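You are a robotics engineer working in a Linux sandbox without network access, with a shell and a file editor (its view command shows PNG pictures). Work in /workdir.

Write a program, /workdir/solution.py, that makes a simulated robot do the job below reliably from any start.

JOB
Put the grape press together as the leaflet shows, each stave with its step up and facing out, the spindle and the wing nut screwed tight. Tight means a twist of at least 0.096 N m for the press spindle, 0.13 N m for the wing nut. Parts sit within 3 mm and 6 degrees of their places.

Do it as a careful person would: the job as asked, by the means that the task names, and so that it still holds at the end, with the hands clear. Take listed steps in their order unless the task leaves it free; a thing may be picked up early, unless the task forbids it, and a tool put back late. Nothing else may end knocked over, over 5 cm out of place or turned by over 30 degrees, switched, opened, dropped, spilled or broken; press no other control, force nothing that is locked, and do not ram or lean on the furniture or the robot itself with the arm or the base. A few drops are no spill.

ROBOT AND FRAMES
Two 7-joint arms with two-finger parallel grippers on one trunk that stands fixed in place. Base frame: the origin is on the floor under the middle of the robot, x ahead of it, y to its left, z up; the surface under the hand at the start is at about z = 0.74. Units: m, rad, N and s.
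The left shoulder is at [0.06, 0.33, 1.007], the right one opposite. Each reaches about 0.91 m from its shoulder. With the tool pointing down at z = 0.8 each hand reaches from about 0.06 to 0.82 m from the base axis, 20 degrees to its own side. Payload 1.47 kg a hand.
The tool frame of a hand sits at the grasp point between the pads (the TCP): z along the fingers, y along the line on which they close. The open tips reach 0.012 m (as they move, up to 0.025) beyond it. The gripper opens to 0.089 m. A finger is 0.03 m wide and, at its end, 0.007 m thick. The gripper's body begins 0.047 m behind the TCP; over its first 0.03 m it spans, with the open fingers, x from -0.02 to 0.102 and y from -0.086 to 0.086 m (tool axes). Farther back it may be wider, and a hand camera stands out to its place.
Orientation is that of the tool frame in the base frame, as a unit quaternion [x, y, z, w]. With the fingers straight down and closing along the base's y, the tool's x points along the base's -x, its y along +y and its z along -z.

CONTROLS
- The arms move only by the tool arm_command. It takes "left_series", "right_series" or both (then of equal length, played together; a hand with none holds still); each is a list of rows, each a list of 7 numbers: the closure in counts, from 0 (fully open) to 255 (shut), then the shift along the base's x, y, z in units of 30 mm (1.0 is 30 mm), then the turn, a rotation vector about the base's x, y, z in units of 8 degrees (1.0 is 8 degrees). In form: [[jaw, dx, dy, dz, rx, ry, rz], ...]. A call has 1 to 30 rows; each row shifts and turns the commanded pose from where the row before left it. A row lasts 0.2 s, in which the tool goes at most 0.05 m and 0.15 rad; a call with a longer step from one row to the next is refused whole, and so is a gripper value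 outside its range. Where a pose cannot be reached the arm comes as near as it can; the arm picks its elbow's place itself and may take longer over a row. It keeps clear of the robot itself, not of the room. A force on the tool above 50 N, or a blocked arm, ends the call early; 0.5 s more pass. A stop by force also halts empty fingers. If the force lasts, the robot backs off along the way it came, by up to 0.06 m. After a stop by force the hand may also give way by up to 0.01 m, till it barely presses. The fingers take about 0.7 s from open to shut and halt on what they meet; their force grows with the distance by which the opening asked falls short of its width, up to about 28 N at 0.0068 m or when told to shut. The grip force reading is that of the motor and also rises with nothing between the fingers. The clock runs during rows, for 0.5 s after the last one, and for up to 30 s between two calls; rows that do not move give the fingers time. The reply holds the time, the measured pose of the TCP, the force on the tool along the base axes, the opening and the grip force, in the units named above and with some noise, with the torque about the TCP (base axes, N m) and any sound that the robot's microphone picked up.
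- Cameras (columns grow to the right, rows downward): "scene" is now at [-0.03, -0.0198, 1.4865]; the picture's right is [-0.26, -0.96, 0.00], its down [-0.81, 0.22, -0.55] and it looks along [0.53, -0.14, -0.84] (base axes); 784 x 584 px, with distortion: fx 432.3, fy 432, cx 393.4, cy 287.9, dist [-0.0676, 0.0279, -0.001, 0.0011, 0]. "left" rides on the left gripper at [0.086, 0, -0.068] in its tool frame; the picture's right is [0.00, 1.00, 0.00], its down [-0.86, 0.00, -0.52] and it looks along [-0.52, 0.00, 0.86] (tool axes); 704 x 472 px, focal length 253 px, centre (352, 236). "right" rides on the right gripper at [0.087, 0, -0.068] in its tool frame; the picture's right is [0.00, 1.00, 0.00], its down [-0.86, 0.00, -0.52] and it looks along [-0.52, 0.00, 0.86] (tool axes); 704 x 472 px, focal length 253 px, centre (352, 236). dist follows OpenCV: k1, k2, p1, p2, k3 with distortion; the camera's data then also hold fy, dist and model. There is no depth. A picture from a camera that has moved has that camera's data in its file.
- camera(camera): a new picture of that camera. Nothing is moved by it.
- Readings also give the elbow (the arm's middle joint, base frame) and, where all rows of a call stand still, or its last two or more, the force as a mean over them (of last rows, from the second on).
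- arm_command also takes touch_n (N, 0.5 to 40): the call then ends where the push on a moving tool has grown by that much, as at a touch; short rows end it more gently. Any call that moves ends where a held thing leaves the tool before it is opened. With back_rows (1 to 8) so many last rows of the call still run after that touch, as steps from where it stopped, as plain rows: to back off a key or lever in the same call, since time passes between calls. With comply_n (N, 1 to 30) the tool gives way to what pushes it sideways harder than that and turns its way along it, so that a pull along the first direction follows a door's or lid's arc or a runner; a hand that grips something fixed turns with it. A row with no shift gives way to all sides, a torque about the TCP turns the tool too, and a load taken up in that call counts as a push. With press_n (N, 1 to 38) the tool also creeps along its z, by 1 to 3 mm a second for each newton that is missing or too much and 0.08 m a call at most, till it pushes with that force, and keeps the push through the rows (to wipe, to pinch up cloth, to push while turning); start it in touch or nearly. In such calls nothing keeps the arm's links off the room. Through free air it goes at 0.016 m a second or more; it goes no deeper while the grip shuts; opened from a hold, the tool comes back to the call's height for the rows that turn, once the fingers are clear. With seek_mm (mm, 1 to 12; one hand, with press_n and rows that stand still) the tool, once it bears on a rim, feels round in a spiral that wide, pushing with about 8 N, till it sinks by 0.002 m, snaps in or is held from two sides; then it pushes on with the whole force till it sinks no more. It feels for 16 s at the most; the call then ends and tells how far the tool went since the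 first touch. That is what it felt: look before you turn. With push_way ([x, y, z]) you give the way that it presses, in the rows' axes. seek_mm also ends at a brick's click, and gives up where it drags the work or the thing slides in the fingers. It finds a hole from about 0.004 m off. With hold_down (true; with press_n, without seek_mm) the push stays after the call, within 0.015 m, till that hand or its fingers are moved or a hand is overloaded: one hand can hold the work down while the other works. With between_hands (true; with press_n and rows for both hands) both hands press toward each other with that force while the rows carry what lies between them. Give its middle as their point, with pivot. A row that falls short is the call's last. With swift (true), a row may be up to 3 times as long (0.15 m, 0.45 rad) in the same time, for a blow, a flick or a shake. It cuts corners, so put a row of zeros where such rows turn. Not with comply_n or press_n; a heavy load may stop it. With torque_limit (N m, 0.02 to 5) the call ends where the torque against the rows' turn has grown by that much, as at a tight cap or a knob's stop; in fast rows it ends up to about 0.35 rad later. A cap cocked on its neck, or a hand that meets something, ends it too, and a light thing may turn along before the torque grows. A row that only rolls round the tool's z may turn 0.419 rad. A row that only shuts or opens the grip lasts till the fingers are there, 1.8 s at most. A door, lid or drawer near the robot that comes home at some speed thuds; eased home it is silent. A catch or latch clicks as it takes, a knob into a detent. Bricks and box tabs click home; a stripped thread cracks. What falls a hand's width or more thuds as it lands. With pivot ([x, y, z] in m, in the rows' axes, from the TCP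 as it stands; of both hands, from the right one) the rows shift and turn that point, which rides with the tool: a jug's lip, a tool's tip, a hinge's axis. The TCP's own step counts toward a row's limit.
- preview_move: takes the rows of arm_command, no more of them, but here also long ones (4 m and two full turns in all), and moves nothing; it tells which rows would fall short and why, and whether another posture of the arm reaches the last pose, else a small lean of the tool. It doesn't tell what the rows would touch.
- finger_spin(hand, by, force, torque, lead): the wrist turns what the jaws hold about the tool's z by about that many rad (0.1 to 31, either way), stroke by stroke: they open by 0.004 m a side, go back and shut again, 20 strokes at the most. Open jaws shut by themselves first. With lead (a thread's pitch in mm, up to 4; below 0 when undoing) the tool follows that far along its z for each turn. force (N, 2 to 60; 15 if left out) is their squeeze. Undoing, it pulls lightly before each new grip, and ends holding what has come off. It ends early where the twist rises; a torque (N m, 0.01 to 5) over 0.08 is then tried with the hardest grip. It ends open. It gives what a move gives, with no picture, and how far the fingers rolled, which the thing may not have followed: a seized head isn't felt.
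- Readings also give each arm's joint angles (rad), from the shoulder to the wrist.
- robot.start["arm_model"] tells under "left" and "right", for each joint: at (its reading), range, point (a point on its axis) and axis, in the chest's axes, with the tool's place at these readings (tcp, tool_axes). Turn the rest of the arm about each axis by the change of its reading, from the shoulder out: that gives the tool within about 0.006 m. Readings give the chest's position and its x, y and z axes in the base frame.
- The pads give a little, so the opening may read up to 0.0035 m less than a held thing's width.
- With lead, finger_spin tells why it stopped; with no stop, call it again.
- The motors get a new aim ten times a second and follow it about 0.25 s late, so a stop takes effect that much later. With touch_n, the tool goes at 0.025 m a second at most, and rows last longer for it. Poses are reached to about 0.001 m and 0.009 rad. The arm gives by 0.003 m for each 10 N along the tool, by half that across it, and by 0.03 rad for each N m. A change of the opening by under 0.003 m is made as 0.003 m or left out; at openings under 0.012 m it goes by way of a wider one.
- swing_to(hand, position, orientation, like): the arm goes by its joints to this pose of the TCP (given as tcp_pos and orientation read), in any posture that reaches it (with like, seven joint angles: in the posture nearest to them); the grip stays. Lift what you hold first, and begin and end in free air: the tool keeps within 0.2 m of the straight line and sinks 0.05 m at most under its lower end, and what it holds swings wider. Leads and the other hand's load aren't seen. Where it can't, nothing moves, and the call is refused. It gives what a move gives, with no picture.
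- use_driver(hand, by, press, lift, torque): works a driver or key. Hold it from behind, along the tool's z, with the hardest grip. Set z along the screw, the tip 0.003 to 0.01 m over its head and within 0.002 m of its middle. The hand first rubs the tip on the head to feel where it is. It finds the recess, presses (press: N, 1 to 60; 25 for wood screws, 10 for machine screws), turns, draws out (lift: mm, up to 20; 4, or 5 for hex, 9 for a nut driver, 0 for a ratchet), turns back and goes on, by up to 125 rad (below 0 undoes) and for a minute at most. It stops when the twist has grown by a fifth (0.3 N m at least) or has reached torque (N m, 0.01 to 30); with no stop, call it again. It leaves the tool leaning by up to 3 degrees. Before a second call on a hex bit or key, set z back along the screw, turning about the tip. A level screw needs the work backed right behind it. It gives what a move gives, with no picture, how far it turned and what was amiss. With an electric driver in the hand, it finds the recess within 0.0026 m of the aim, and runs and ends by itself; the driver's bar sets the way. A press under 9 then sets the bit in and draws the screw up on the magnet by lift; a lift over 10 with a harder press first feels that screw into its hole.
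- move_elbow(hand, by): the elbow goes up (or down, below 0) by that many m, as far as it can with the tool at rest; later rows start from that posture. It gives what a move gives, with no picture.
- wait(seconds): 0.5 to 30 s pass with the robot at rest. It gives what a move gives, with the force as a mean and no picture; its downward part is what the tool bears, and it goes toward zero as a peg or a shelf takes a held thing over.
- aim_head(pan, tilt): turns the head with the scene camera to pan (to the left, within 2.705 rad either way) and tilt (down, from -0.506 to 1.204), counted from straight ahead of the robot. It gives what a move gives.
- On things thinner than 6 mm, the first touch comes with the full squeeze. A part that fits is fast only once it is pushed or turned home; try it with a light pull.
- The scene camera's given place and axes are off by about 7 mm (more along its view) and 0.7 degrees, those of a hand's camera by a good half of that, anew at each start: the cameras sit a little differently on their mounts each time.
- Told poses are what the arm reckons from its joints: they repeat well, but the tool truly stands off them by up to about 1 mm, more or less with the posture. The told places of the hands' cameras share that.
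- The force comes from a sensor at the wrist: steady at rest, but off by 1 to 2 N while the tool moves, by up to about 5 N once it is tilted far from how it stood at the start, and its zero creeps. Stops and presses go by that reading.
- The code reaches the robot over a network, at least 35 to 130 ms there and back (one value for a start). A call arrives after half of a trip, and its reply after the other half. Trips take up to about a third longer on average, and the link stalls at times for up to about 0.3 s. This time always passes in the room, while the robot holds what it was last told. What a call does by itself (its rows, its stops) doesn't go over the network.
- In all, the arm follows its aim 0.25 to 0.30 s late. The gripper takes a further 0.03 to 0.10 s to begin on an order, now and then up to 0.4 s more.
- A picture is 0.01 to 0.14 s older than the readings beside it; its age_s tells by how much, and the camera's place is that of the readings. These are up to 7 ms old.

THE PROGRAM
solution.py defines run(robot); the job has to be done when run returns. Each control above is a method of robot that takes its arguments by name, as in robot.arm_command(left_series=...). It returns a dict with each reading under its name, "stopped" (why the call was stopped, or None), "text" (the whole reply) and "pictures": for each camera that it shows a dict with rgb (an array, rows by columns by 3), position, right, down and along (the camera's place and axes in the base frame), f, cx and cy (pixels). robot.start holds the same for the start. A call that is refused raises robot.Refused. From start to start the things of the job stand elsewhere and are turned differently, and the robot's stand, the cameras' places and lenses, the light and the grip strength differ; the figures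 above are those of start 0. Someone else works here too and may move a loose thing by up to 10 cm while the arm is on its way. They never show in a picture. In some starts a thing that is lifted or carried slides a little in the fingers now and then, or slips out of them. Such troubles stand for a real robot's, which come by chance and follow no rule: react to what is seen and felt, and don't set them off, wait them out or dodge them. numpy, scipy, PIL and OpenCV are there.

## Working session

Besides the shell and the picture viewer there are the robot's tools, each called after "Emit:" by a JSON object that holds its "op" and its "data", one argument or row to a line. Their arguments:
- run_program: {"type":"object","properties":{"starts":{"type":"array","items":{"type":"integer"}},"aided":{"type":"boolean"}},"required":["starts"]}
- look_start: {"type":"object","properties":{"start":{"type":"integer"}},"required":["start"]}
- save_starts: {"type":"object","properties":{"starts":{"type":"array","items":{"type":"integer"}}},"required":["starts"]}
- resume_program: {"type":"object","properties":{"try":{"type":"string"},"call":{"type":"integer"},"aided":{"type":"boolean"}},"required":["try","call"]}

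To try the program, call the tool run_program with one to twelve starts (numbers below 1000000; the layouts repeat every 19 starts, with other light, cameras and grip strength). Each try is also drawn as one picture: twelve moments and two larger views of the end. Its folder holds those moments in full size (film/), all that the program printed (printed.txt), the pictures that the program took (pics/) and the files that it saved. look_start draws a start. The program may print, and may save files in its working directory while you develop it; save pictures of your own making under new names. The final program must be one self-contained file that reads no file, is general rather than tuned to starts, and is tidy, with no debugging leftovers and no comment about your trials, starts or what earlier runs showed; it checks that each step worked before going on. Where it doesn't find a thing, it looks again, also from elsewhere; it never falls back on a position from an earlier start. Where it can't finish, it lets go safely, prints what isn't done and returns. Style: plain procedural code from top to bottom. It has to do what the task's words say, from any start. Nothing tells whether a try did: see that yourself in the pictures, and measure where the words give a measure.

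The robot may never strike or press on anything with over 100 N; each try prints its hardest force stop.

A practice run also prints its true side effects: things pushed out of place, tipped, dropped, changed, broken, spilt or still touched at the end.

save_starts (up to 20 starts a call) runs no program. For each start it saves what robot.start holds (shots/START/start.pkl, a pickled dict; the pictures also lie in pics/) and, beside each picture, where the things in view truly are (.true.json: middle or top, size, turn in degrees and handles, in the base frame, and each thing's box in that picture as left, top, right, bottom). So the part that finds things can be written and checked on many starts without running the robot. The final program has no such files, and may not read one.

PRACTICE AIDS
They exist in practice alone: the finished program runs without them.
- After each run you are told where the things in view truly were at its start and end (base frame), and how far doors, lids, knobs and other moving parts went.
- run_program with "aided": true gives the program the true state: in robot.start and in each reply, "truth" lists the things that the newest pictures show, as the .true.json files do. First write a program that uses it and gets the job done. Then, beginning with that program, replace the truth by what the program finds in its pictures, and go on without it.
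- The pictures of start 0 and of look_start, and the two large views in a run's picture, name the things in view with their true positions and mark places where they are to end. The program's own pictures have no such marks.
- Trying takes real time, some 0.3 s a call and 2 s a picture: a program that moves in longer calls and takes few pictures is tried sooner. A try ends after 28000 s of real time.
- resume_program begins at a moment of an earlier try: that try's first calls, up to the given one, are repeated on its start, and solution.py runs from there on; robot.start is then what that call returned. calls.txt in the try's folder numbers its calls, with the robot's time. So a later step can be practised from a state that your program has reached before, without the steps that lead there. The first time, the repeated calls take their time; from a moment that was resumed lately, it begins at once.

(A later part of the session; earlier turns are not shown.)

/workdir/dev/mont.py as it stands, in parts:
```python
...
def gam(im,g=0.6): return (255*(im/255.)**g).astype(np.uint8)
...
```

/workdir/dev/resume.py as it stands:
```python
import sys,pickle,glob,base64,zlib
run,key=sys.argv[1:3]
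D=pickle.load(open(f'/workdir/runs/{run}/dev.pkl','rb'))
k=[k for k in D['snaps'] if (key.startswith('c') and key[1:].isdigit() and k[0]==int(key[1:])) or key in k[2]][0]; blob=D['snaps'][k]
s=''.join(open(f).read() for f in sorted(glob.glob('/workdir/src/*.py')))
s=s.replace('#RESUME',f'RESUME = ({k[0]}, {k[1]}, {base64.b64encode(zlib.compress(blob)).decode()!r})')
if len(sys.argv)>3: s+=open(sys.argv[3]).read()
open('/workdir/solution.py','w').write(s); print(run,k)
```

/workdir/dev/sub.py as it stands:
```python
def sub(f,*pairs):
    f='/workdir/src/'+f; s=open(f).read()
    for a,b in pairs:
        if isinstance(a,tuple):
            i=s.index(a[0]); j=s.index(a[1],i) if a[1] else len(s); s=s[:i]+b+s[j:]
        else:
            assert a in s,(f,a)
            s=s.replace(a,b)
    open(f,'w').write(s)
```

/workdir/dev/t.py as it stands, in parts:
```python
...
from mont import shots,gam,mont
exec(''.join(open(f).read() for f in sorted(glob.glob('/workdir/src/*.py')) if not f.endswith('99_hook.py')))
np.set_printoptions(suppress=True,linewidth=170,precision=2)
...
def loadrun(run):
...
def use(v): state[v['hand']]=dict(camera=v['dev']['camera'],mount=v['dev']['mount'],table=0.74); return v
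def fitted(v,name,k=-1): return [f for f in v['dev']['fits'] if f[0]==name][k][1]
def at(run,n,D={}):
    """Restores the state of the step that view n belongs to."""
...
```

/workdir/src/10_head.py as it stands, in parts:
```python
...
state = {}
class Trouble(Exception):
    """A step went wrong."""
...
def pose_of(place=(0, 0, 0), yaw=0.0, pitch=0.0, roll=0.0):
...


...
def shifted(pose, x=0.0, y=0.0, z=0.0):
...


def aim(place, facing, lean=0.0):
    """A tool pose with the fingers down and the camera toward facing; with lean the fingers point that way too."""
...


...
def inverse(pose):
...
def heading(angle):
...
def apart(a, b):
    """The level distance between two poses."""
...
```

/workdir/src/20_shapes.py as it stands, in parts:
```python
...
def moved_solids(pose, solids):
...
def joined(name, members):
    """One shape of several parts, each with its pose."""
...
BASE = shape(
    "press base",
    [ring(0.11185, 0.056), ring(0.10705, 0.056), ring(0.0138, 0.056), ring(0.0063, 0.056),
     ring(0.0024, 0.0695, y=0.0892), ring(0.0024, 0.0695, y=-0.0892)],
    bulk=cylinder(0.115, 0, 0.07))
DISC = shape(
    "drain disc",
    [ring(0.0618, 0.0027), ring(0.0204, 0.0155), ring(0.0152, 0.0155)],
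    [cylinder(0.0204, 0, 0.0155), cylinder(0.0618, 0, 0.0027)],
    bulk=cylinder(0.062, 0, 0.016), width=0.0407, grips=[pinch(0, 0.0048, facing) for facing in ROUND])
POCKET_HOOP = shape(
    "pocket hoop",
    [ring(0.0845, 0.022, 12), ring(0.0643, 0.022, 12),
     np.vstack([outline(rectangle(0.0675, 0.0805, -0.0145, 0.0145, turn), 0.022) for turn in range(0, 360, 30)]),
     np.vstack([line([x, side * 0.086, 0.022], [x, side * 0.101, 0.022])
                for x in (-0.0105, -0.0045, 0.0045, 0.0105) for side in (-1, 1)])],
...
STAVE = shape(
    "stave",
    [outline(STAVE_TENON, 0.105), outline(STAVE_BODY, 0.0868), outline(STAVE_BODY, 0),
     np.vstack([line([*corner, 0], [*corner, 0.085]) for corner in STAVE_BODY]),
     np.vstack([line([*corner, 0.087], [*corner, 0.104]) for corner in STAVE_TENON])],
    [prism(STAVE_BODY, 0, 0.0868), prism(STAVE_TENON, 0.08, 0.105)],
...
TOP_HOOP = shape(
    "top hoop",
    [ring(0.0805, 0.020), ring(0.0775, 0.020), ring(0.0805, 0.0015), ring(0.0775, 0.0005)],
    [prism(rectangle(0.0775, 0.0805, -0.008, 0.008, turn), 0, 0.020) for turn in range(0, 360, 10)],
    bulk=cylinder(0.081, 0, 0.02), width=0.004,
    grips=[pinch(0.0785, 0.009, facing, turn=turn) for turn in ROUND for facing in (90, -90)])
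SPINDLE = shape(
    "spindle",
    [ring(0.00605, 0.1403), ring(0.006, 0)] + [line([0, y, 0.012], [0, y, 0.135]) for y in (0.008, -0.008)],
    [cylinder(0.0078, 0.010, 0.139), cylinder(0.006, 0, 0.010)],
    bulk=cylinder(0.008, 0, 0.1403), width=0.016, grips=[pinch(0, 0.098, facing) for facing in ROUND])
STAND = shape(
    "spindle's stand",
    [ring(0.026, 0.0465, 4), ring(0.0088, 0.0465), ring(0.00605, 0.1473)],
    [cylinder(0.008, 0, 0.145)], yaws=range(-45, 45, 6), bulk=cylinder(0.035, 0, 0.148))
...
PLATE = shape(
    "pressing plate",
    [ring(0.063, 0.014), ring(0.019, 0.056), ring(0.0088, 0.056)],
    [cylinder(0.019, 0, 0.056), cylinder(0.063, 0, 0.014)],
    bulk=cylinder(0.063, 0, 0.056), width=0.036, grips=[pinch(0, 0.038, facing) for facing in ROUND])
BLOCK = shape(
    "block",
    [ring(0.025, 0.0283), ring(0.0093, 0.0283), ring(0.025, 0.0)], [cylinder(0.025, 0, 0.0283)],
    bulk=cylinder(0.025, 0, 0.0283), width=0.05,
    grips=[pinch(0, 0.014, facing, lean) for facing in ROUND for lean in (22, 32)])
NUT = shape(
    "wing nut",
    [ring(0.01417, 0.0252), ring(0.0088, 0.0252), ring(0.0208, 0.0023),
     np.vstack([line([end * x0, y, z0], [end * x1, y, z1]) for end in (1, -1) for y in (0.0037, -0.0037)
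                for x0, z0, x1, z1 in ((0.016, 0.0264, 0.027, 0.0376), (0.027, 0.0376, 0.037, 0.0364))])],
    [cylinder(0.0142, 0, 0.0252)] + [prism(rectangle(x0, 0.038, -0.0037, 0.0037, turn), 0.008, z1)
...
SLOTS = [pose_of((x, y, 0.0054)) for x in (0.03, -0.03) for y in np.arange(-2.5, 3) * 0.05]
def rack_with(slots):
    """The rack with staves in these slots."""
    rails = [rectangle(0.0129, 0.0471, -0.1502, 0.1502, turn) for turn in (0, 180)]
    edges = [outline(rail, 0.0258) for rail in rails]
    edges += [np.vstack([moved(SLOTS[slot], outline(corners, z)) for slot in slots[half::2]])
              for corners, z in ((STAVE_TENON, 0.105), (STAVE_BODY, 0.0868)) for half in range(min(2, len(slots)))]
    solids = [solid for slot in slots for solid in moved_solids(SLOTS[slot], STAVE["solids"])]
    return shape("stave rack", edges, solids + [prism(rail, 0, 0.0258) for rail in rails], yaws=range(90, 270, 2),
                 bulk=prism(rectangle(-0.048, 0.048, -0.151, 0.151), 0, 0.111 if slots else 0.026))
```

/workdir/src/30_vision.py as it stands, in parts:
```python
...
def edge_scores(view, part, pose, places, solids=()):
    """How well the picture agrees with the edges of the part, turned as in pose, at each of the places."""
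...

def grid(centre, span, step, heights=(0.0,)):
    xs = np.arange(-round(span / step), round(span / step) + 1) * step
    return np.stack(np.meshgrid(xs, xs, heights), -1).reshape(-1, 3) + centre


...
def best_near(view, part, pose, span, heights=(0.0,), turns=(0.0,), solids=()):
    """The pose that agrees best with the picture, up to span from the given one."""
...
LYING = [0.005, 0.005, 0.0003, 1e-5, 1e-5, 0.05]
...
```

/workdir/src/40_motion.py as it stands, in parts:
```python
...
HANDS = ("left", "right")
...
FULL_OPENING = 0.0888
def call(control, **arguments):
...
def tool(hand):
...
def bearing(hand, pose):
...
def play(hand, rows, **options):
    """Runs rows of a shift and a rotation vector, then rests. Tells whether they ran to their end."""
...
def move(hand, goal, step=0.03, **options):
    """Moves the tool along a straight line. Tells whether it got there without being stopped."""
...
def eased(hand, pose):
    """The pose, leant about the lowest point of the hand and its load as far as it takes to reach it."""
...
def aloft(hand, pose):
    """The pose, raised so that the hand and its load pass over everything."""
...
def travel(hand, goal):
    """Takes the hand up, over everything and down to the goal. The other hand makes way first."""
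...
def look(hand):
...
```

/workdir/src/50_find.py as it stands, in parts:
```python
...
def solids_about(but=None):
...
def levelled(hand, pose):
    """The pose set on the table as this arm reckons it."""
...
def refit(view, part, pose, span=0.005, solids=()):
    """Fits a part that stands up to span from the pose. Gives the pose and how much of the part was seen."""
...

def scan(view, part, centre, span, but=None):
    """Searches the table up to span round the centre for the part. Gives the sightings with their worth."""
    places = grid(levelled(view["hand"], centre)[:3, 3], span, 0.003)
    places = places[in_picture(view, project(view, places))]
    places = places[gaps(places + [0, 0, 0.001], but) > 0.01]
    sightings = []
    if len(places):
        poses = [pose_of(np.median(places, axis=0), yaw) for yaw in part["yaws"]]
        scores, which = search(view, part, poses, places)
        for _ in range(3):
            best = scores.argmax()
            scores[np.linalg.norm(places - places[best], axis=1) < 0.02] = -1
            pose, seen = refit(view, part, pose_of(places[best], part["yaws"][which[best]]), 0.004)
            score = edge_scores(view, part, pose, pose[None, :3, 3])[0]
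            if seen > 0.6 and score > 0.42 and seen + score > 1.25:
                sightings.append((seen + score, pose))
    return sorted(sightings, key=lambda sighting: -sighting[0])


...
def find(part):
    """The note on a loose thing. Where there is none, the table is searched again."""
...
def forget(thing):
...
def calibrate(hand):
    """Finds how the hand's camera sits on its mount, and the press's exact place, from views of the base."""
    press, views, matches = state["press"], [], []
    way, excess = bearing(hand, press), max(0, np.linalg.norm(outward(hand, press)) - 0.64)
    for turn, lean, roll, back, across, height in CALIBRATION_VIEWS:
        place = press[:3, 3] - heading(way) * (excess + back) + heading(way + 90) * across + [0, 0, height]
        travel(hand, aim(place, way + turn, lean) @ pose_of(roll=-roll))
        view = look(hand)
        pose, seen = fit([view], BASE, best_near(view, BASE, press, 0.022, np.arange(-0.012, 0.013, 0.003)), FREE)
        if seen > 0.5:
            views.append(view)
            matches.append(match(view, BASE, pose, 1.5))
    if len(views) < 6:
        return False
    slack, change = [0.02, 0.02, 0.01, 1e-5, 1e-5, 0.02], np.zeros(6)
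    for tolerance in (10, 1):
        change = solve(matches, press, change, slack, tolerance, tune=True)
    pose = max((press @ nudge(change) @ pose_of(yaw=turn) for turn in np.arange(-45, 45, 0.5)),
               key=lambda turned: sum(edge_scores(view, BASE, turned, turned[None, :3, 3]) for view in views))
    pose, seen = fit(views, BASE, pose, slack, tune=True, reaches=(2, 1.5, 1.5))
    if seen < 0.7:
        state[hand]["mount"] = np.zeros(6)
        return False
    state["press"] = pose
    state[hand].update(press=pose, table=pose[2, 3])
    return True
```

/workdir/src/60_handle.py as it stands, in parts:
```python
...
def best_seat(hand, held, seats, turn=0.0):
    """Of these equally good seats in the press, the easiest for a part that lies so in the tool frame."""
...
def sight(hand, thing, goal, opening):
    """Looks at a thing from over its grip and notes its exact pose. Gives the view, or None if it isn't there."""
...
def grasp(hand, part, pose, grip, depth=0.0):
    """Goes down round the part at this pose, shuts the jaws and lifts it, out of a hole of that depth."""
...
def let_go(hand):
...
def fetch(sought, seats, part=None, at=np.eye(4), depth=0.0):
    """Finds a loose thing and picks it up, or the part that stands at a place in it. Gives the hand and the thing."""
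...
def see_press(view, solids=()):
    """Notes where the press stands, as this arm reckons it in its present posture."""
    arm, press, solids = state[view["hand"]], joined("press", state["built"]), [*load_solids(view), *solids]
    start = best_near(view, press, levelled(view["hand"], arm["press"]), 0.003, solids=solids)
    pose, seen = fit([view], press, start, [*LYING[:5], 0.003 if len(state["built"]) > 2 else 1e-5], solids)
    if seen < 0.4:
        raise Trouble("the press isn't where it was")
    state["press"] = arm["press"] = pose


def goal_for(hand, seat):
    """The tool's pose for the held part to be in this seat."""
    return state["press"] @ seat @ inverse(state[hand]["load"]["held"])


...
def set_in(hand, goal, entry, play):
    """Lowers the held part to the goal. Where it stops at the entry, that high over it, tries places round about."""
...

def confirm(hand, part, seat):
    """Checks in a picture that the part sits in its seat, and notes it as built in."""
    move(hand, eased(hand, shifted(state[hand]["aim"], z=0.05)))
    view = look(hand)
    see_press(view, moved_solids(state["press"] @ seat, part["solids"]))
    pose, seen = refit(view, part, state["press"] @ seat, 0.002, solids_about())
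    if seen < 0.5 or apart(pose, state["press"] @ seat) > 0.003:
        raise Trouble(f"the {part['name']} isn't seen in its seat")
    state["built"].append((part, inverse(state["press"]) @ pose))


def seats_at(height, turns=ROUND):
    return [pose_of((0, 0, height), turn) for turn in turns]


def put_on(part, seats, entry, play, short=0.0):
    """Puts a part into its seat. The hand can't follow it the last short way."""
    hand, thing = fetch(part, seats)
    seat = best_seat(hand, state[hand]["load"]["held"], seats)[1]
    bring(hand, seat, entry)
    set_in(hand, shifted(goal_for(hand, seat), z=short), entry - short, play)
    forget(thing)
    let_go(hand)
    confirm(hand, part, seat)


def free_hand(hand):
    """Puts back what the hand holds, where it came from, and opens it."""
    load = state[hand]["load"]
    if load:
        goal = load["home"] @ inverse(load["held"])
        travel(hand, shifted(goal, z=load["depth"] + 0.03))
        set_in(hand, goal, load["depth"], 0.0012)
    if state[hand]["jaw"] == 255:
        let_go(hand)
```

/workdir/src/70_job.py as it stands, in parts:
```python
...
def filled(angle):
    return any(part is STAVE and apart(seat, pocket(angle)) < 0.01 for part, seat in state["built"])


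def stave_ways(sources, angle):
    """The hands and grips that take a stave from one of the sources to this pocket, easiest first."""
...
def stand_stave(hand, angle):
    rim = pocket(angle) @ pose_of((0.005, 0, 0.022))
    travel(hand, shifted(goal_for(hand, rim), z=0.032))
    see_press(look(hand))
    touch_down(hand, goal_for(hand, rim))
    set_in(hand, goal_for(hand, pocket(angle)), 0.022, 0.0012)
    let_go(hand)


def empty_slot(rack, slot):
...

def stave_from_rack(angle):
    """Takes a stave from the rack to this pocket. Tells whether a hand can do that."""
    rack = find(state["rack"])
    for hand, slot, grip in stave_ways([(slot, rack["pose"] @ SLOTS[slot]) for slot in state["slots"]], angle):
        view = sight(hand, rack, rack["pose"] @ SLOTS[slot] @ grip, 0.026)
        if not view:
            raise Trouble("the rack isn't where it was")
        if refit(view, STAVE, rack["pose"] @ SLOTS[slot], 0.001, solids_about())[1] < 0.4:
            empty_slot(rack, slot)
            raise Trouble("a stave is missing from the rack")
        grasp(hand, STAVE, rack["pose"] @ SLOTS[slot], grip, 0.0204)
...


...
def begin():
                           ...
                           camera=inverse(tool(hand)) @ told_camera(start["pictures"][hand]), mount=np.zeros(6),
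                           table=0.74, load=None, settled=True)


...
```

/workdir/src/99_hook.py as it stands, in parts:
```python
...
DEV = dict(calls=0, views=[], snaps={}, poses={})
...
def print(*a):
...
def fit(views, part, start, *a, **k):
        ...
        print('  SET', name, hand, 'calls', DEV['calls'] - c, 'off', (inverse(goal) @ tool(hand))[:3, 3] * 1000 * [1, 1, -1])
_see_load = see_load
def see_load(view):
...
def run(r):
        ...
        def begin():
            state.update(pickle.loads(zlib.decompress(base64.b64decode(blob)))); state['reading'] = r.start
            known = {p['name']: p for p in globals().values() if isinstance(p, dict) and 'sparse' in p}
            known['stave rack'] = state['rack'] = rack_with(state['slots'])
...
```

```bash
cd /workdir && cat > dev/x_drop2.py <<'EOF'

def slip(hand, height):
    """opens the jaws a little during the lift"""
    n = int(height / 0.027); w = state[hand]['load']['part']['width'] + 0.005
    jaw = int(255 * (1 - w / FULL_OPENING))
    series = [[255 if i < n - 1 else jaw, 0, 0, 0.9, 0, 0, 0] for i in range(n + 1)] + [[jaw] + [0] * 6] * 5
    state[hand]['load'] = None
    call('arm_command', **{hand + '_series': series})
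    state[hand].update(aim=tool(hand), jaw=0)
    play(hand, [np.zeros(6)] * 3)

def two_views(hand, centre):
    for turn in (55, -55):
        facing = bearing(hand, centre) + turn
        travel(hand, aim([*centre[:2, 3], 0.97] - 0.04 * heading(facing), facing, 18))
        print('## VIEW', look(hand)['n']) if turn < 0 else look(hand)

def experiment():
    P = state['press']
    for part in (NUT, BLOCK, PLATE, DISC, POCKET_HOOP, TOP_HOOP):
        for h in (0.11, 0.14, 0.085):
            try:
                hand, thing = fetch(part, seats_at(0.06))
            except Trouble:
                break
            old = thing['pose']; slip(hand, h)
            view = look(hand); s = scan(view, part, old, 0.13, but=thing)
            print('##', part['name'], h, 'moved %.0f worth %.2f' % (apart(s[0][1], old) * 1000, s[0][0]) if s else 'LOST')
            if not s:
                two_views(hand, old); forget(thing); break
            thing['pose'] = s[0][1]
    try:
        hand, stand = fetch(STAND, seats_at(0.06), SPINDLE, pose_of((0, 0, 0.007)), 0.04)
        slip(hand, 0.085); two_views(hand, stand['pose'])
        for k in range(2):
            rack = find(state['rack'])
            hand, slot, grip = stave_ways([(slot, rack["pose"] @ SLOTS[slot]) for slot in state["slots"]], 0)[0]
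            sight(hand, rack, rack["pose"] @ SLOTS[slot] @ grip, 0.026)
            grasp(hand, STAVE, rack["pose"] @ SLOTS[slot], grip, 0.0204); empty_slot(rack, slot)
            slip(hand, 0.085); two_views(hand, rack['pose'] @ SLOTS[slot])
    except Trouble:
        pass
pocket = lambda angle: pose_of((0, 0, 0.04), angle) @ pose_of((0.074, 0, 0))
EOF
python3 dev/resume.py 022_start89 "01 the drain" dev/x_drop2.py
```

```text
022_start89 (64, 1, '01 the drain disc ')
```

Emit:
{"op": "resume_program", "data": {
  "try": "022_start89",
  "call": 64
}}

```text
start 89: the program ran to its end; ended at 496 s after 246 calls; force stops 0; side effects: pr block tipped; pr nut on the floor; pr disc was dropped, not set down; pr band was dropped, not set down; pr plate was dropped, not set down; pr socket was dropped, not set down; picture: runs/024_start89/film.png
truly, at the start (base frame, m): press base middle [0.499, -0.09, 0.774], turned -90.0 degrees; drain disc middle [0.371, -0.503, 0.748], turned -180.0 degrees; pocket hoop middle [0.541, -0.349, 0.751], turned -92.0 degrees; oak stave middle [0.496, 0.337, 0.798], turned -91.0 degrees; oak stave middle [0.495, 0.287, 0.798], turned -91.0 degrees; oak stave middle [0.495, 0.237, 0.798], turned -91.0 degrees; oak stave middle [0.494, 0.187, 0.798], turned -91.0 degrees; oak stave middle [0.493, 0.137, 0.798], turned -91.0 degrees; oak stave middle [0.493, 0.087, 0.798], turned -91.0 degrees; oak stave middle [0.556, 0.336, 0.798], turned -91.0 degrees; oak stave middle [0.555, 0.286, 0.798], turned -91.0 degrees; oak stave middle [0.555, 0.236, 0.798], turned -91.0 degrees; oak stave middle [0.554, 0.186, 0.798], turned -91.0 degrees; oak stave middle [0.553, 0.136, 0.798], turned -91.0 degrees; oak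 stave middle [0.553, 0.086, 0.798], turned -91.0 degrees; top hoop middle [0.343, 0.148, 0.75], turned 121.0 degrees
truly, at the end (base frame, m): press base middle [0.499, -0.09, 0.774], turned -90.0 degrees; drain disc middle [0.366, -0.504, 0.748], turned -177.0 degrees; pocket hoop middle [0.535, -0.352, 0.751], turned -90.0 degrees; oak stave middle [0.496, 0.337, 0.798], turned -91.0 degrees; oak stave middle [0.495, 0.287, 0.798], turned -91.0 degrees; oak stave middle [0.495, 0.237, 0.798], turned -91.0 degrees; oak stave middle [0.495, 0.187, 0.798], turned -91.0 degrees; oak stave middle [0.494, 0.136, 0.798], turned -91.0 degrees; oak stave middle [0.493, 0.087, 0.798], turned -91.0 degrees; oak stave middle [0.556, 0.336, 0.798], turned -91.0 degrees; oak stave middle [0.556, 0.286, 0.798], turned -91.0 degrees; oak stave middle [0.555, 0.236, 0.798], turned -91.0 degrees; oak stave middle [0.554, 0.186, 0.798], turned -91.0 degrees; oak stave middle [0.553, 0.136, 0.798], turned -91.0 degrees; oak stave middle [0.553, 0.086, 0.798], turned -91.0 degrees; top hoop middle [0.319, 0.146, 0.75], turned 116.0 degrees
## wing nut 0.11 LOST
## VIEW 83
## block 0.11 LOST
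## VIEW 103
## pressing plate 0.11 moved 8 worth 1.97
## pressing plate 0.14 moved 14 worth 2.04
## pressing plate 0.085 moved 6 worth 1.91
## drain disc 0.11 moved 3 worth 1.79
## drain disc 0.14 moved 4 worth 1.83
## drain disc 0.085 moved 2 worth 1.80
## pocket hoop 0.11 moved 3 worth 1.70
## pocket hoop 0.14 moved 0 worth 1.68
## pocket hoop 0.085 moved 4 worth 1.72
## top hoop 0.11 moved 7 worth 1.65
## top hoop 0.14 moved 11 worth 1.75
## top hoop 0.085 moved 7 worth 1.70
## VIEW 273
## VIEW 291
## VIEW 308
END calls 310 cpu 7
```

```bash
cd /workdir && cat > dev/t22.py <<'EOF'
exec(open('/workdir/dev/t.py').read())
V=loadrun(sys.argv[1]); ns=[int(a) for a in sys.argv[2:]]
keys=sorted(V)
ims=[gam(V[n]['rgb'],0.6) for n in ns]
rows=[np.hstack(ims[i:i+2]) for i in range(0,len(ims),2)]
cv2.imwrite('/workdir/pics/m.png',np.vstack(rows)[...,::-1]); print(keys)
EOF
python3 dev/t22.py 024_start89 83 103 270 273 291 308; grep -E "slip " runs/024_start89/log.txt | cut -c1-150 | head -8
```

```text
[68, 76, 80, 83, 88, 96, 100, 103, 108, 116, 120, 128, 132, 140, 145, 153, 158, 166, 170, 178, 183, 191, 196, 204, 208, 216, 222, 230, 235, 243, 247, 255, 260, 270, 273, 278, 288, 291, 295, 305, 308]
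 c74 122 r experiment/slip [310.9 -45.8 928.3|179.2 t0.3] F[0.4, -0.3, 0.2] T[0.04, 0.06, 0.0] w33.2 ['heard: thud, thud, thud']
 c75 124 r experiment/slip [310.9 -45.8 928.3|179.2 t0.3] F[0.4, -0.3, 0.2] T[0.04, 0.06, 0.0] w88.9 
 c94 154 l experiment/slip [661.5 271.2 928.3|0.0 t32.0] F[-0.1, -0.1, -0.1] T[0.02, -0.04, 0.01] w54.8 ['heard: thud']
 c95 156 l experiment/slip [661.5 271.2 928.3|0.0 t32.0] F[0.0, -0.1, -0.1] T[0.01, -0.02, 0.0] w88.9 
 c114 184 r experiment/slip [352.5 -284.2 957.8|94.9 t0.1] F[0.4, -0.3, 0.3] T[0.04, 0.07, 0.0] w41.1 
 c115 186 r experiment/slip [352.5 -284.2 957.8|94.9 t0.1] F[0.2, -0.1, 0.2] T[0.02, 0.04, 0.0] w88.4 
 c126 202 r experiment/slip [344.2 -285.0 984.7|87.1 t0.3] F[0.1, -0.2, 0.1] T[0.02, 0.01, 0.0] w41.1 ['heard: thud']
 c127 204 r experiment/slip [344.2 -285.0 984.6|87.1 t0.3] F[0.3, -0.3, 0.3] T[0.04, 0.06, 0.01] w88.9 
```

View /workdir/pics/m.png

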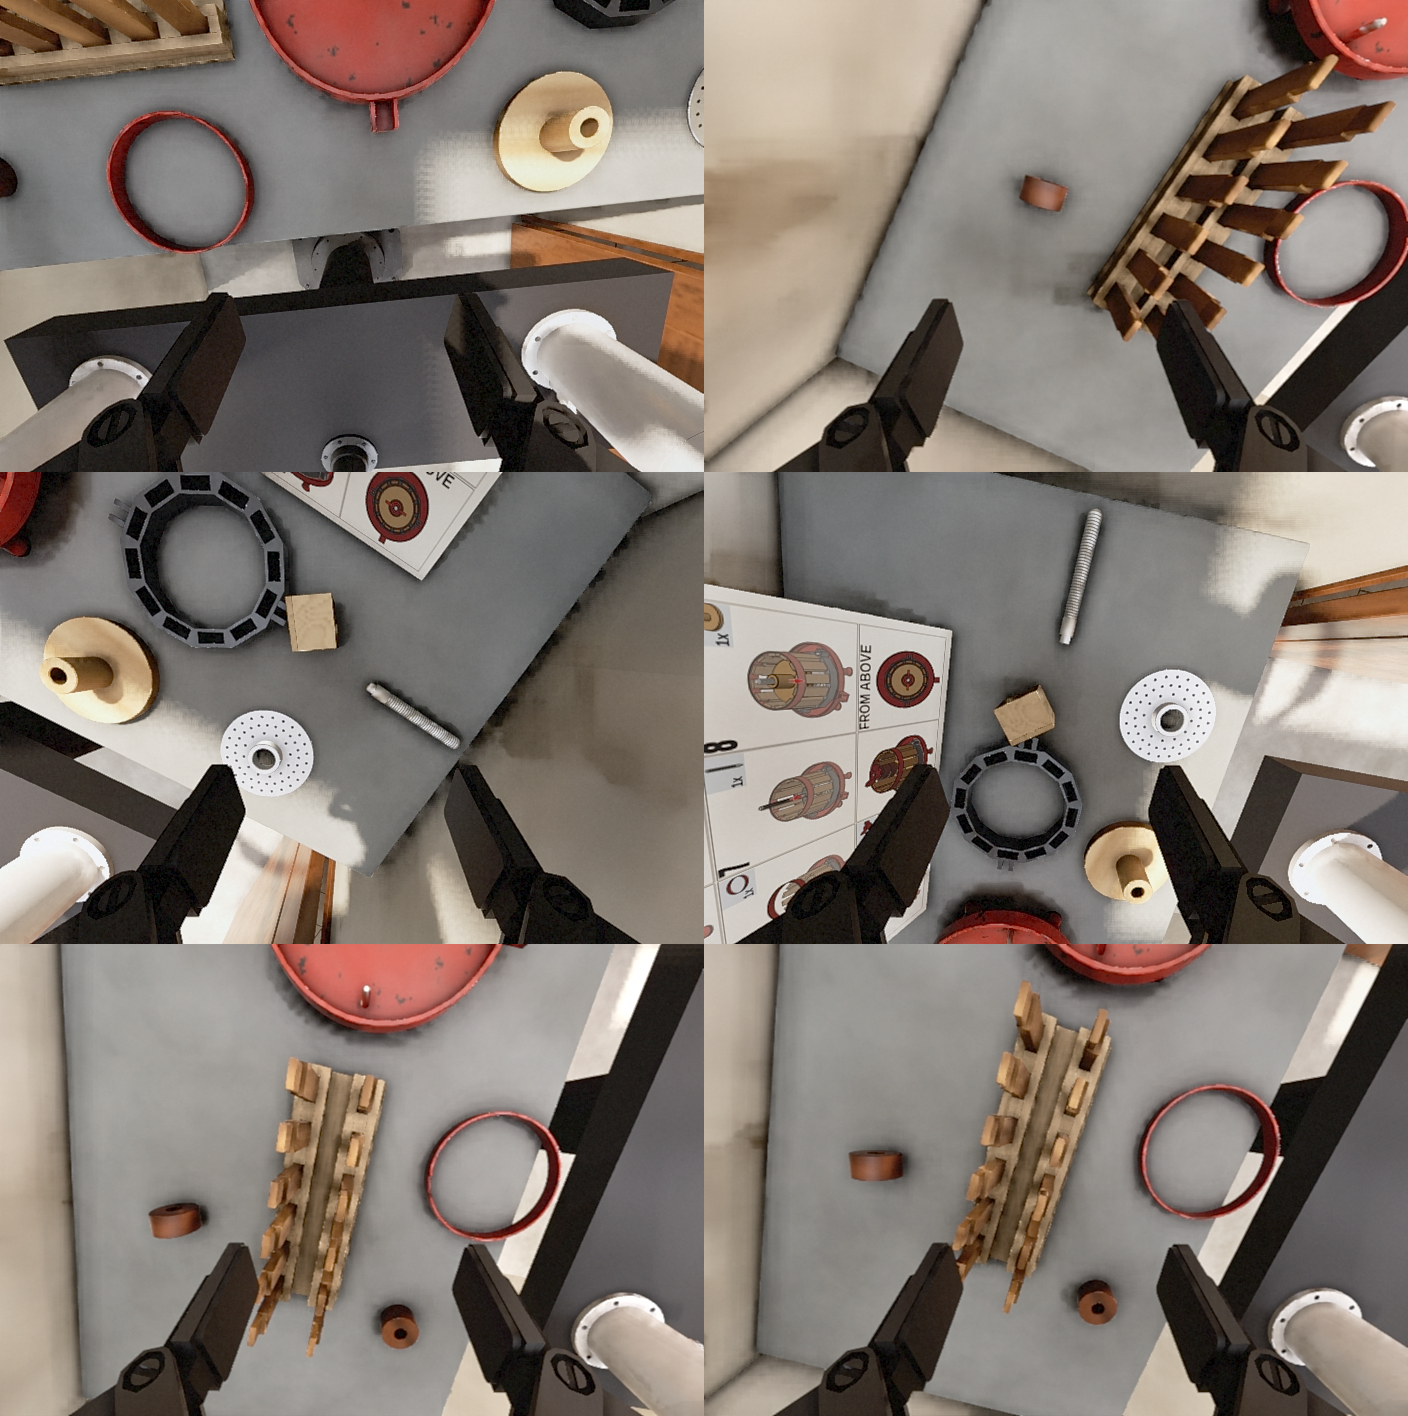

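```bash
cd /workdir
cat > dev/t23.py <<'EOF'
# q of the seat check: filled seats vs. the next (still empty) seat, on confirm views
exec(open('/workdir/dev/t.py').read())
nxt={'drain disc':(POCKET_HOOP,0.04),'top hoop':(PLATE,0.056),'pressing plate':(BLOCK,0.112),'block':(BLOCK,0.1403)}
for r in sys.argv[1:]:
    V=loadrun(r); out=[];full=[]
    for n,v in V.items():
        f=[x for x in v['dev']['fits'] if 'confirm' in x[3]]
        if len(f)!=2: continue
        at(r,n); use(v); state['press']=f[0][1]; name=f[1][0]; full.append(f[1][2])
        known={p['name']:p for p in globals().values() if isinstance(p,dict) and 'sparse' in p}
        state['built'].append((known[name],inverse(f[0][1])@f[1][1]))
        if name=='stave':
            E=[a for a in range(0,360,30) if not filled(a)]
            if E:
                a=min(E,key=lambda a:apart(state['press']@pocket(a),f[1][1])); out.append('%.2f'%refit(v,STAVE,state['press']@pocket(a),0.002,solids_about())[1])
            else: out.append('H%.2f'%refit(v,TOP_HOOP,state['press']@pose_of((0,0,0.1262)),0.002,solids_about())[1])
        elif name in nxt and f[1][1][2,3]<0.87: out.append(nxt[name][0]['name'][:3]+'%.2f'%refit(v,nxt[name][0],state['press']@pose_of((0,0,nxt[name][1])),0.002,solids_about())[1])
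    print(r,'empty',' '.join(out),'\n    full',np.array(full))
EOF
python3 dev/t23.py 022_start21 022_start76 022_start94 022_start97 022_start88
```

```text
022_start21 empty poc0.21 0.32 0.35 0.38 0.35 0.30 0.41 0.35 0.43 0.41 0.48 0.32 0.41 0.35 0.44 0.39 0.46 H0.30 pre0.53 blo0.42 blo0.40 
    full [0.91 0.88 0.76 0.64 0.86 0.57 0.75 0.64 0.77 0.64 0.68 0.91 0.66 0.7  0.75 0.67 0.81 0.8  0.82 0.75 0.78 0.9  0.72]
022_start76 empty poc0.30 0.44 0.50 0.44 0.45 0.37 0.42 0.48 0.44 0.48 0.44 0.65 H0.44 pre0.55 blo0.47 blo0.61 
    full [0.9  0.83 0.77 0.72 0.87 0.69 0.68 0.66 0.81 0.52 0.65 0.9  0.83 0.89 0.71 0.75 0.83 0.79]
022_start94 empty poc0.30 0.36 0.34 0.38 0.38 0.38 0.48 0.44 0.58 0.30 0.40 0.54 H0.32 pre0.57 blo0.50 blo0.35 
    full [0.92 0.96 0.81 0.84 0.83 0.78 0.71 0.83 0.56 0.67 0.78 0.67 0.78 0.73 0.74 0.81 0.66 0.7 ]
022_start97 empty poc0.21 0.43 0.31 0.46 0.39 0.39 0.36 0.55 0.34 0.55 0.38 0.41 0.44 0.35 0.48 0.61 H0.37 pre0.55 blo0.49 blo0.62 
    full [0.89 0.79 0.79 0.69 0.93 0.73 0.84 0.79 0.75 0.6  0.88 0.77 0.73 0.56 0.75 0.8  0.84 0.8  0.83 0.85 0.9  0.74]
022_start88 empty poc0.23 0.43 0.41 0.42 0.39 0.45 0.44 0.42 0.55 0.38 0.45 0.49 H0.35 pre0.57 blo0.39 blo0.33 
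    full [0.92 0.82 0.75 0.8  0.74 0.73 0.7  0.68 0.56 0.76 0.63 0.64 0.51 0.73 0.58 0.77 0.62 0.72]
```

```bash
cd /workdir && cat > dev/t23.py <<'EOF'
# seat check: filled seats vs. the next (still empty) seat, on confirm views
exec(open('/workdir/dev/t.py').read())
nxt={'drain disc':(POCKET_HOOP,0.04),'top hoop':(PLATE,0.056),'pressing plate':(BLOCK,0.112),'block':(BLOCK,0.1403)}
known={p['name']:p for p in globals().values() if isinstance(p,dict) and 'sparse' in p}
R={}
def ev(v,part,pose,key):
    sol=solids_about(); p,q=refit(v,part,pose,0.002,sol)
    e=edge_scores(v,part,p,p[None,:3,3],sol+v['solids'])[0]
    e2=edge_scores(v,dict(part,sparse=part['edges']),p,p[None,:3,3],sol+v['solids'])[0]
    R.setdefault((part['name'],key),[]).append((q,e,e2,apart(p,pose)*1000))
for r in sys.argv[1:]:
    V=loadrun(r)
    for n,v in V.items():
        f=[x for x in v['dev']['fits'] if 'confirm' in x[3]]
        if len(f)!=2: continue
        at(r,n); use(v); state['press']=f[0][1]; name=f[1][0]
        for th in state['loose']: th['part']=known.get(th['part']['name'],th['part'])
        ev(v,known[name],f[1][1],'full')
        state['built'].append((known[name],inverse(f[0][1])@f[1][1]))
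        if name=='stave':
            E=[a for a in range(0,360,30) if not filled(a)]
            if E:
                a=min(E,key=lambda a:apart(state['press']@pocket(a),f[1][1])); ev(v,STAVE,state['press']@pocket(a),'empty')
            else: ev(v,TOP_HOOP,state['press']@pose_of((0,0,0.1262)),'empty')
        elif name in nxt and f[1][1][2,3]<0.87: ev(v,nxt[name][0],state['press']@pose_of((0,0,nxt[name][1])),'empty')
for k in sorted(R):
    A=np.array(R[k]); print(k,len(A)); 
    for i,nm in enumerate(('q','e','e2')): print('    ',nm,np.percentile(A[:,i],[0,5,25,50,75,95,100]))
EOF
python3 dev/t23.py 022_start{21,76,94,97,88,89,91,92,85,19}
```

```text
('block', 'empty') 20
     q [0.33 0.35 0.43 0.49 0.52 0.61 0.62]
     e [0.07 0.08 0.19 0.28 0.39 0.43 0.43]
     e2 [0.   0.06 0.15 0.28 0.36 0.41 0.41]
('block', 'full') 20
     q [0.65 0.7  0.75 0.8  0.86 0.9  0.91]
     e [0.62 0.64 0.66 0.69 0.73 0.75 0.78]
     e2 [0.64 0.64 0.66 0.71 0.72 0.75 0.77]
('drain disc', 'full') 10
     q [0.9  0.9  0.91 0.93 0.94 0.95 0.95]
     e [0.99 0.99 1.   1.01 1.02 1.03 1.04]
     e2 [1.04 1.05 1.05 1.07 1.09 1.09 1.1 ]
('pocket hoop', 'empty') 10
     q [0.21 0.21 0.22 0.26 0.29 0.31 0.32]
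     e [0.1  0.1  0.11 0.11 0.12 0.14 0.15]
     e2 [0.11 0.12 0.13 0.13 0.14 0.15 0.15]
('pocket hoop', 'full') 10
     q [0.8  0.8  0.84 0.92 0.96 0.97 0.97]
     e [0.84 0.85 0.87 0.88 0.9  0.91 0.92]
     e2 [0.93 0.93 0.95 0.96 0.97 0.98 0.98]
('pressing plate', 'empty') 10
     q [0.5  0.52 0.54 0.56 0.57 0.66 0.66]
     e [0.21 0.21 0.22 0.23 0.23 0.26 0.27]
     e2 [0.3  0.31 0.34 0.35 0.36 0.38 0.4 ]
('pressing plate', 'full') 10
     q [0.74 0.76 0.78 0.8  0.84 0.88 0.89]
     e [0.72 0.73 0.74 0.76 0.77 0.8  0.82]
     e2 [0.81 0.81 0.83 0.85 0.88 0.9  0.92]
('stave', 'empty') 122
     q [0.26 0.32 0.38 0.42 0.48 0.61 0.69]
     e [-0.07  0.01  0.06  0.09  0.11  0.15  0.24]
     e2 [-0.07 -0.04 -0.01  0.02  0.18  0.28  0.41]
('stave', 'full') 132
     q [0.54 0.64 0.72 0.79 0.83 0.9  0.93]
     e [0.44 0.54 0.64 0.69 0.73 0.8  0.84]
     e2 [0.47 0.53 0.63 0.69 0.73 0.78 0.85]
('top hoop', 'empty') 10
     q [0.3  0.31 0.32 0.35 0.41 0.47 0.49]
     e [0.14 0.15 0.16 0.18 0.21 0.24 0.25]
     e2 [0.09 0.1  0.12 0.13 0.16 0.16 0.16]
('top hoop', 'full') 10
     q [0.62 0.67 0.75 0.8  0.83 0.88 0.9 ]
     e [0.75 0.77 0.81 0.82 0.84 0.87 0.89]
     e2 [0.78 0.79 0.81 0.81 0.82 0.83 0.83]
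```

```bash
cd /workdir && cat > dev/t24.py <<'EOF'
exec(open('/workdir/dev/t.py').read())
known={p['name']:p for p in globals().values() if isinstance(p,dict) and 'sparse' in p}
R={}
for r in sys.argv[1:]:
    V=loadrun(r)
    for n,v in V.items():
        for name,p,q,who in v['dev']['fits']:
            if name=='press':
                at(r,n); use(v); P=joined('p',state['built']); e=lambda p:edge_scores(v,P,p,p[None,:3,3],v['solids'])[0]
                R.setdefault('press '+who,[]).append((q,e(p)))
                if n%3==0:
                    p2,q2=fit([v],P,best_near(v,P,shifted(p,0.02,0.01),0.003),LYING); R.setdefault('wrong',[]).append((q2,e(p2)))
            if name=='stave' and 'from_rack' in who and 'confirm' not in who:
                at(r,n); use(v); sol=solids_about()+v['solids']; rack=fitted(v,'stave rack')
                for th in state['loose']:
                    if 'rack' in th['part']['name']: th['pose']=rack
                sol=solids_about()+v['solids']
                R.setdefault('slot',[]).append((q,edge_scores(v,STAVE,p,p[None,:3,3],sol)[0]))
                E=[s for s in range(12) if s not in state['slots']]
                if E:
                    s=min(E,key=lambda s:apart(rack@SLOTS[s],p)); p2,q2=refit(v,STAVE,rack@SLOTS[s],0.001,sol); R.setdefault('noslot',[]).append((q2,edge_scores(v,STAVE,p2,p2[None,:3,3],sol)[0]))
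            if 'sight' in who and 'scan' not in who:
                use(v); part=known.get(name)
                if part: R.setdefault('sight '+name,[]).append((q,edge_scores(v,part,p,p[None,:3,3],v['solids'])[0]))
for k in sorted(R):
    A=np.array(R[k]); print('%-34s'%k,len(A),np.percentile(A[:,0],[0,5,50,95,100]),np.percentile(A[:,1],[0,5,50,95,100]))
EOF
python3 dev/t24.py 022_start{21,76,94,97,88,90,93}
```

```text
noslot                             78 [0.28 0.35 0.5  0.68 0.75] [-0.16  0.02  0.2   0.33  0.46]
press bring/see_press              50 [0.6  0.63 0.74 0.87 0.94] [0.18 0.21 0.55 0.82 0.83]
press confirm/see_press            132 [0.58 0.64 0.74 0.87 0.92] [0.39 0.56 0.77 1.   1.05]
press stand_stave/see_press        94 [0.55 0.61 0.71 0.83 0.87] [0.58 0.61 0.79 0.91 0.94]
press stave_from_pocket/see_press  9 [0.59 0.64 0.8  0.83 0.84] [0.73 0.74 0.83 0.88 0.89]
sight block                        14 [0.09 0.47 0.9  0.97 0.97] [0.04 0.56 0.92 0.99 1.04]
sight drain disc                   9 [0.14 0.4  0.86 0.9  0.91] [0.02 0.37 0.96 1.02 1.03]
sight pocket hoop                  7 [0.78 0.79 0.83 0.93 0.93] [0.74 0.75 0.81 0.81 0.81]
sight pressing plate               6 [0.83 0.83 0.85 0.88 0.89] [0.87 0.88 0.93 0.95 0.95]
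sight spindle's stand              11 [0.83 0.84 0.9  0.98 0.99] [0.66 0.69 0.76 0.91 0.92]
sight top hoop                     11 [0.03 0.03 0.7  0.78 0.82] [-0.02 -0.01  0.91  0.93  0.93]
sight wing nut                     7 [0.   0.23 0.8  0.89 0.9 ] [0.01 0.26 0.85 0.9  0.9 ]
slot                               85 [0.62 0.67 0.8  0.91 0.92] [0.53 0.62 0.77 0.84 0.88]
wrong                              97 [0.17 0.26 0.33 0.41 0.47] [-0.04 -0.02  0.14  0.24  0.27]
```

```bash
cd /workdir && cat > /tmp/e.py <<'EOF'
exec(open('/workdir/dev/sub.py').read())
sub('30_vision.py',
 ('''def grid(centre''','''def agreement(view, part, pose, solids=()):
    return edge_scores(view, part, pose, pose[None, :3, 3], solids)[0]


def grid(centre'''))
sub('50_find.py',
 ('score = edge_scores(view, part, pose, pose[None, :3, 3])[0]','score = agreement(view, part, pose)'),
 ('sum(edge_scores(view, BASE, turned, turned[None, :3, 3]) for view in views)','sum(agreement(view, BASE, turned) for view in views)'),
 ('''def scan(''','''def stands_at(view, part, pose, least):
    """The part's exact pose, if the picture agrees at least so well with a part standing here, else None."""
    pose, _ = refit(view, part, pose, 0.002, solids_about())
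    return pose if agreement(view, part, pose, view["solids"] + solids_about()) > least else None


def look_over(hand, pose, turn):
    """Looks down on a place, with the wrist at this turn."""
    facing = bearing(hand, pose) + turn
    travel(hand, aloft(hand, aim(pose[:3, 3] - 0.03 * heading(facing), facing, 10)))
    return look(hand)


def scan('''))
sub('60_handle.py',
 (('''    start = best_near(view, press, levelled''','''def goal_for'''),'''    slack = [*LYING[:5], 0.003 if len(state["built"]) > 2 else 1e-5]
    for span, turns in ((0.003, [0]), (0.11, range(-14, 15, 2))):
        start = best_near(view, press, levelled(view["hand"], arm["press"]), span, turns=turns, solids=solids)
        pose, seen = fit([view], press, start, slack, solids)
        if seen > 0.48:
            shift = apart(pose, state["press"])
            state["press"] = arm["press"] = pose
            if shift > 0.01:
                raise Trouble("the press has been moved")
            return
    raise Trouble("the press isn't seen")


'''),
 (('def confirm(','def seats_at'),'''def confirm(hand, part, seat):
    """Checks in a picture, if need be from other sides, that the part sits in its seat, and notes it as built in."""
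    move(hand, eased(hand, shifted(state[hand]["aim"], z=0.05)))
    for turn in (None, 70, -70):
        view = look_over(hand, state["press"] @ seat, turn) if turn else look(hand)
        see_press(view, moved_solids(state["press"] @ seat, part["solids"]))
        pose = stands_at(view, part, state["press"] @ seat, 0.48)
        if pose is not None and apart(pose, state["press"] @ seat) < 0.005:
            state["built"].append((part, inverse(state["press"]) @ pose))
            state[hand]["due"] = None
            return
    raise Trouble(f"the {part['name']} isn't seen in its seat")


def built_in(part, seat):
    return any(other is part and np.linalg.norm((pose - seat)[:3, 3]) < 0.01 for other, pose in state["built"])


'''),
 ('''    hand, thing = fetch(part, seats)
    seat = best_seat(hand, state[hand]["load"]["held"], seats)[1]
''','''    if built_in(part, seats[0]):
        return
    hand, thing = fetch(part, seats)
    seat = best_seat(hand, state[hand]["load"]["held"], seats)[1]
    state[hand]["due"] = part, seat
'''),
 (('def free_hand',None),'''def free_hand(hand):
    """Puts back what the hand holds, where it came from, and opens it. A part that has left it may be in its seat."""
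    load, due = state[hand]["load"], state[hand]["due"]
    near = due and apart(tool(hand), state["press"]) < 0.13
    state[hand]["due"] = None
    if load:
        goal = load["home"] @ inverse(load["held"])
        travel(hand, shifted(goal, z=load["depth"] + 0.03))
        set_in(hand, goal, load["depth"], 0.0012)
    if state[hand]["jaw"] == 255:
        let_go(hand)
    if near and not load:
        confirm(hand, *due)
'''))
sub('70_job.py',
 ('return any(part is STAVE and apart(seat, pocket(angle)) < 0.01 for part, seat in state["built"])','return built_in(STAVE, pocket(angle))'),
 ('''    rim = pocket(angle) @''','''    state[hand]["due"] = STAVE, pocket(angle)
    rim = pocket(angle) @'''),
 ('if refit(view, STAVE, rack["pose"] @ SLOTS[slot], 0.001, solids_about())[1] < 0.4:','if stands_at(view, STAVE, rack["pose"] @ SLOTS[slot], 0.35) is None:'),
 ('load=None, settled=True','load=None, due=None, settled=True'))
sub('99_hook.py',
 ("            known = {p['name']","            for h in HANDS: state[h].setdefault('due', None)\n            known = {p['name']"),
 ("_see_load = see_load","""_stands_at = stands_at
def stands_at(view, part, pose, least):
    p = _stands_at(view, part, pose, least)
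    if p is None: print('## doubt c%d' % DEV['calls'], part['name'], least)
    return p
_touch_down = touch_down
def touch_down(hand, goal):
    held = state[hand]['load']['held']; _touch_down(hand, goal)
    print('  RIM', hand, '%.1f' % ((state[hand]['load']['held'] - held)[2, 3] * 1000))
_see_load = see_load"""))
EOF
python3 /tmp/e.py && ./build.sh dev
```

```text
1259 solution.py
```

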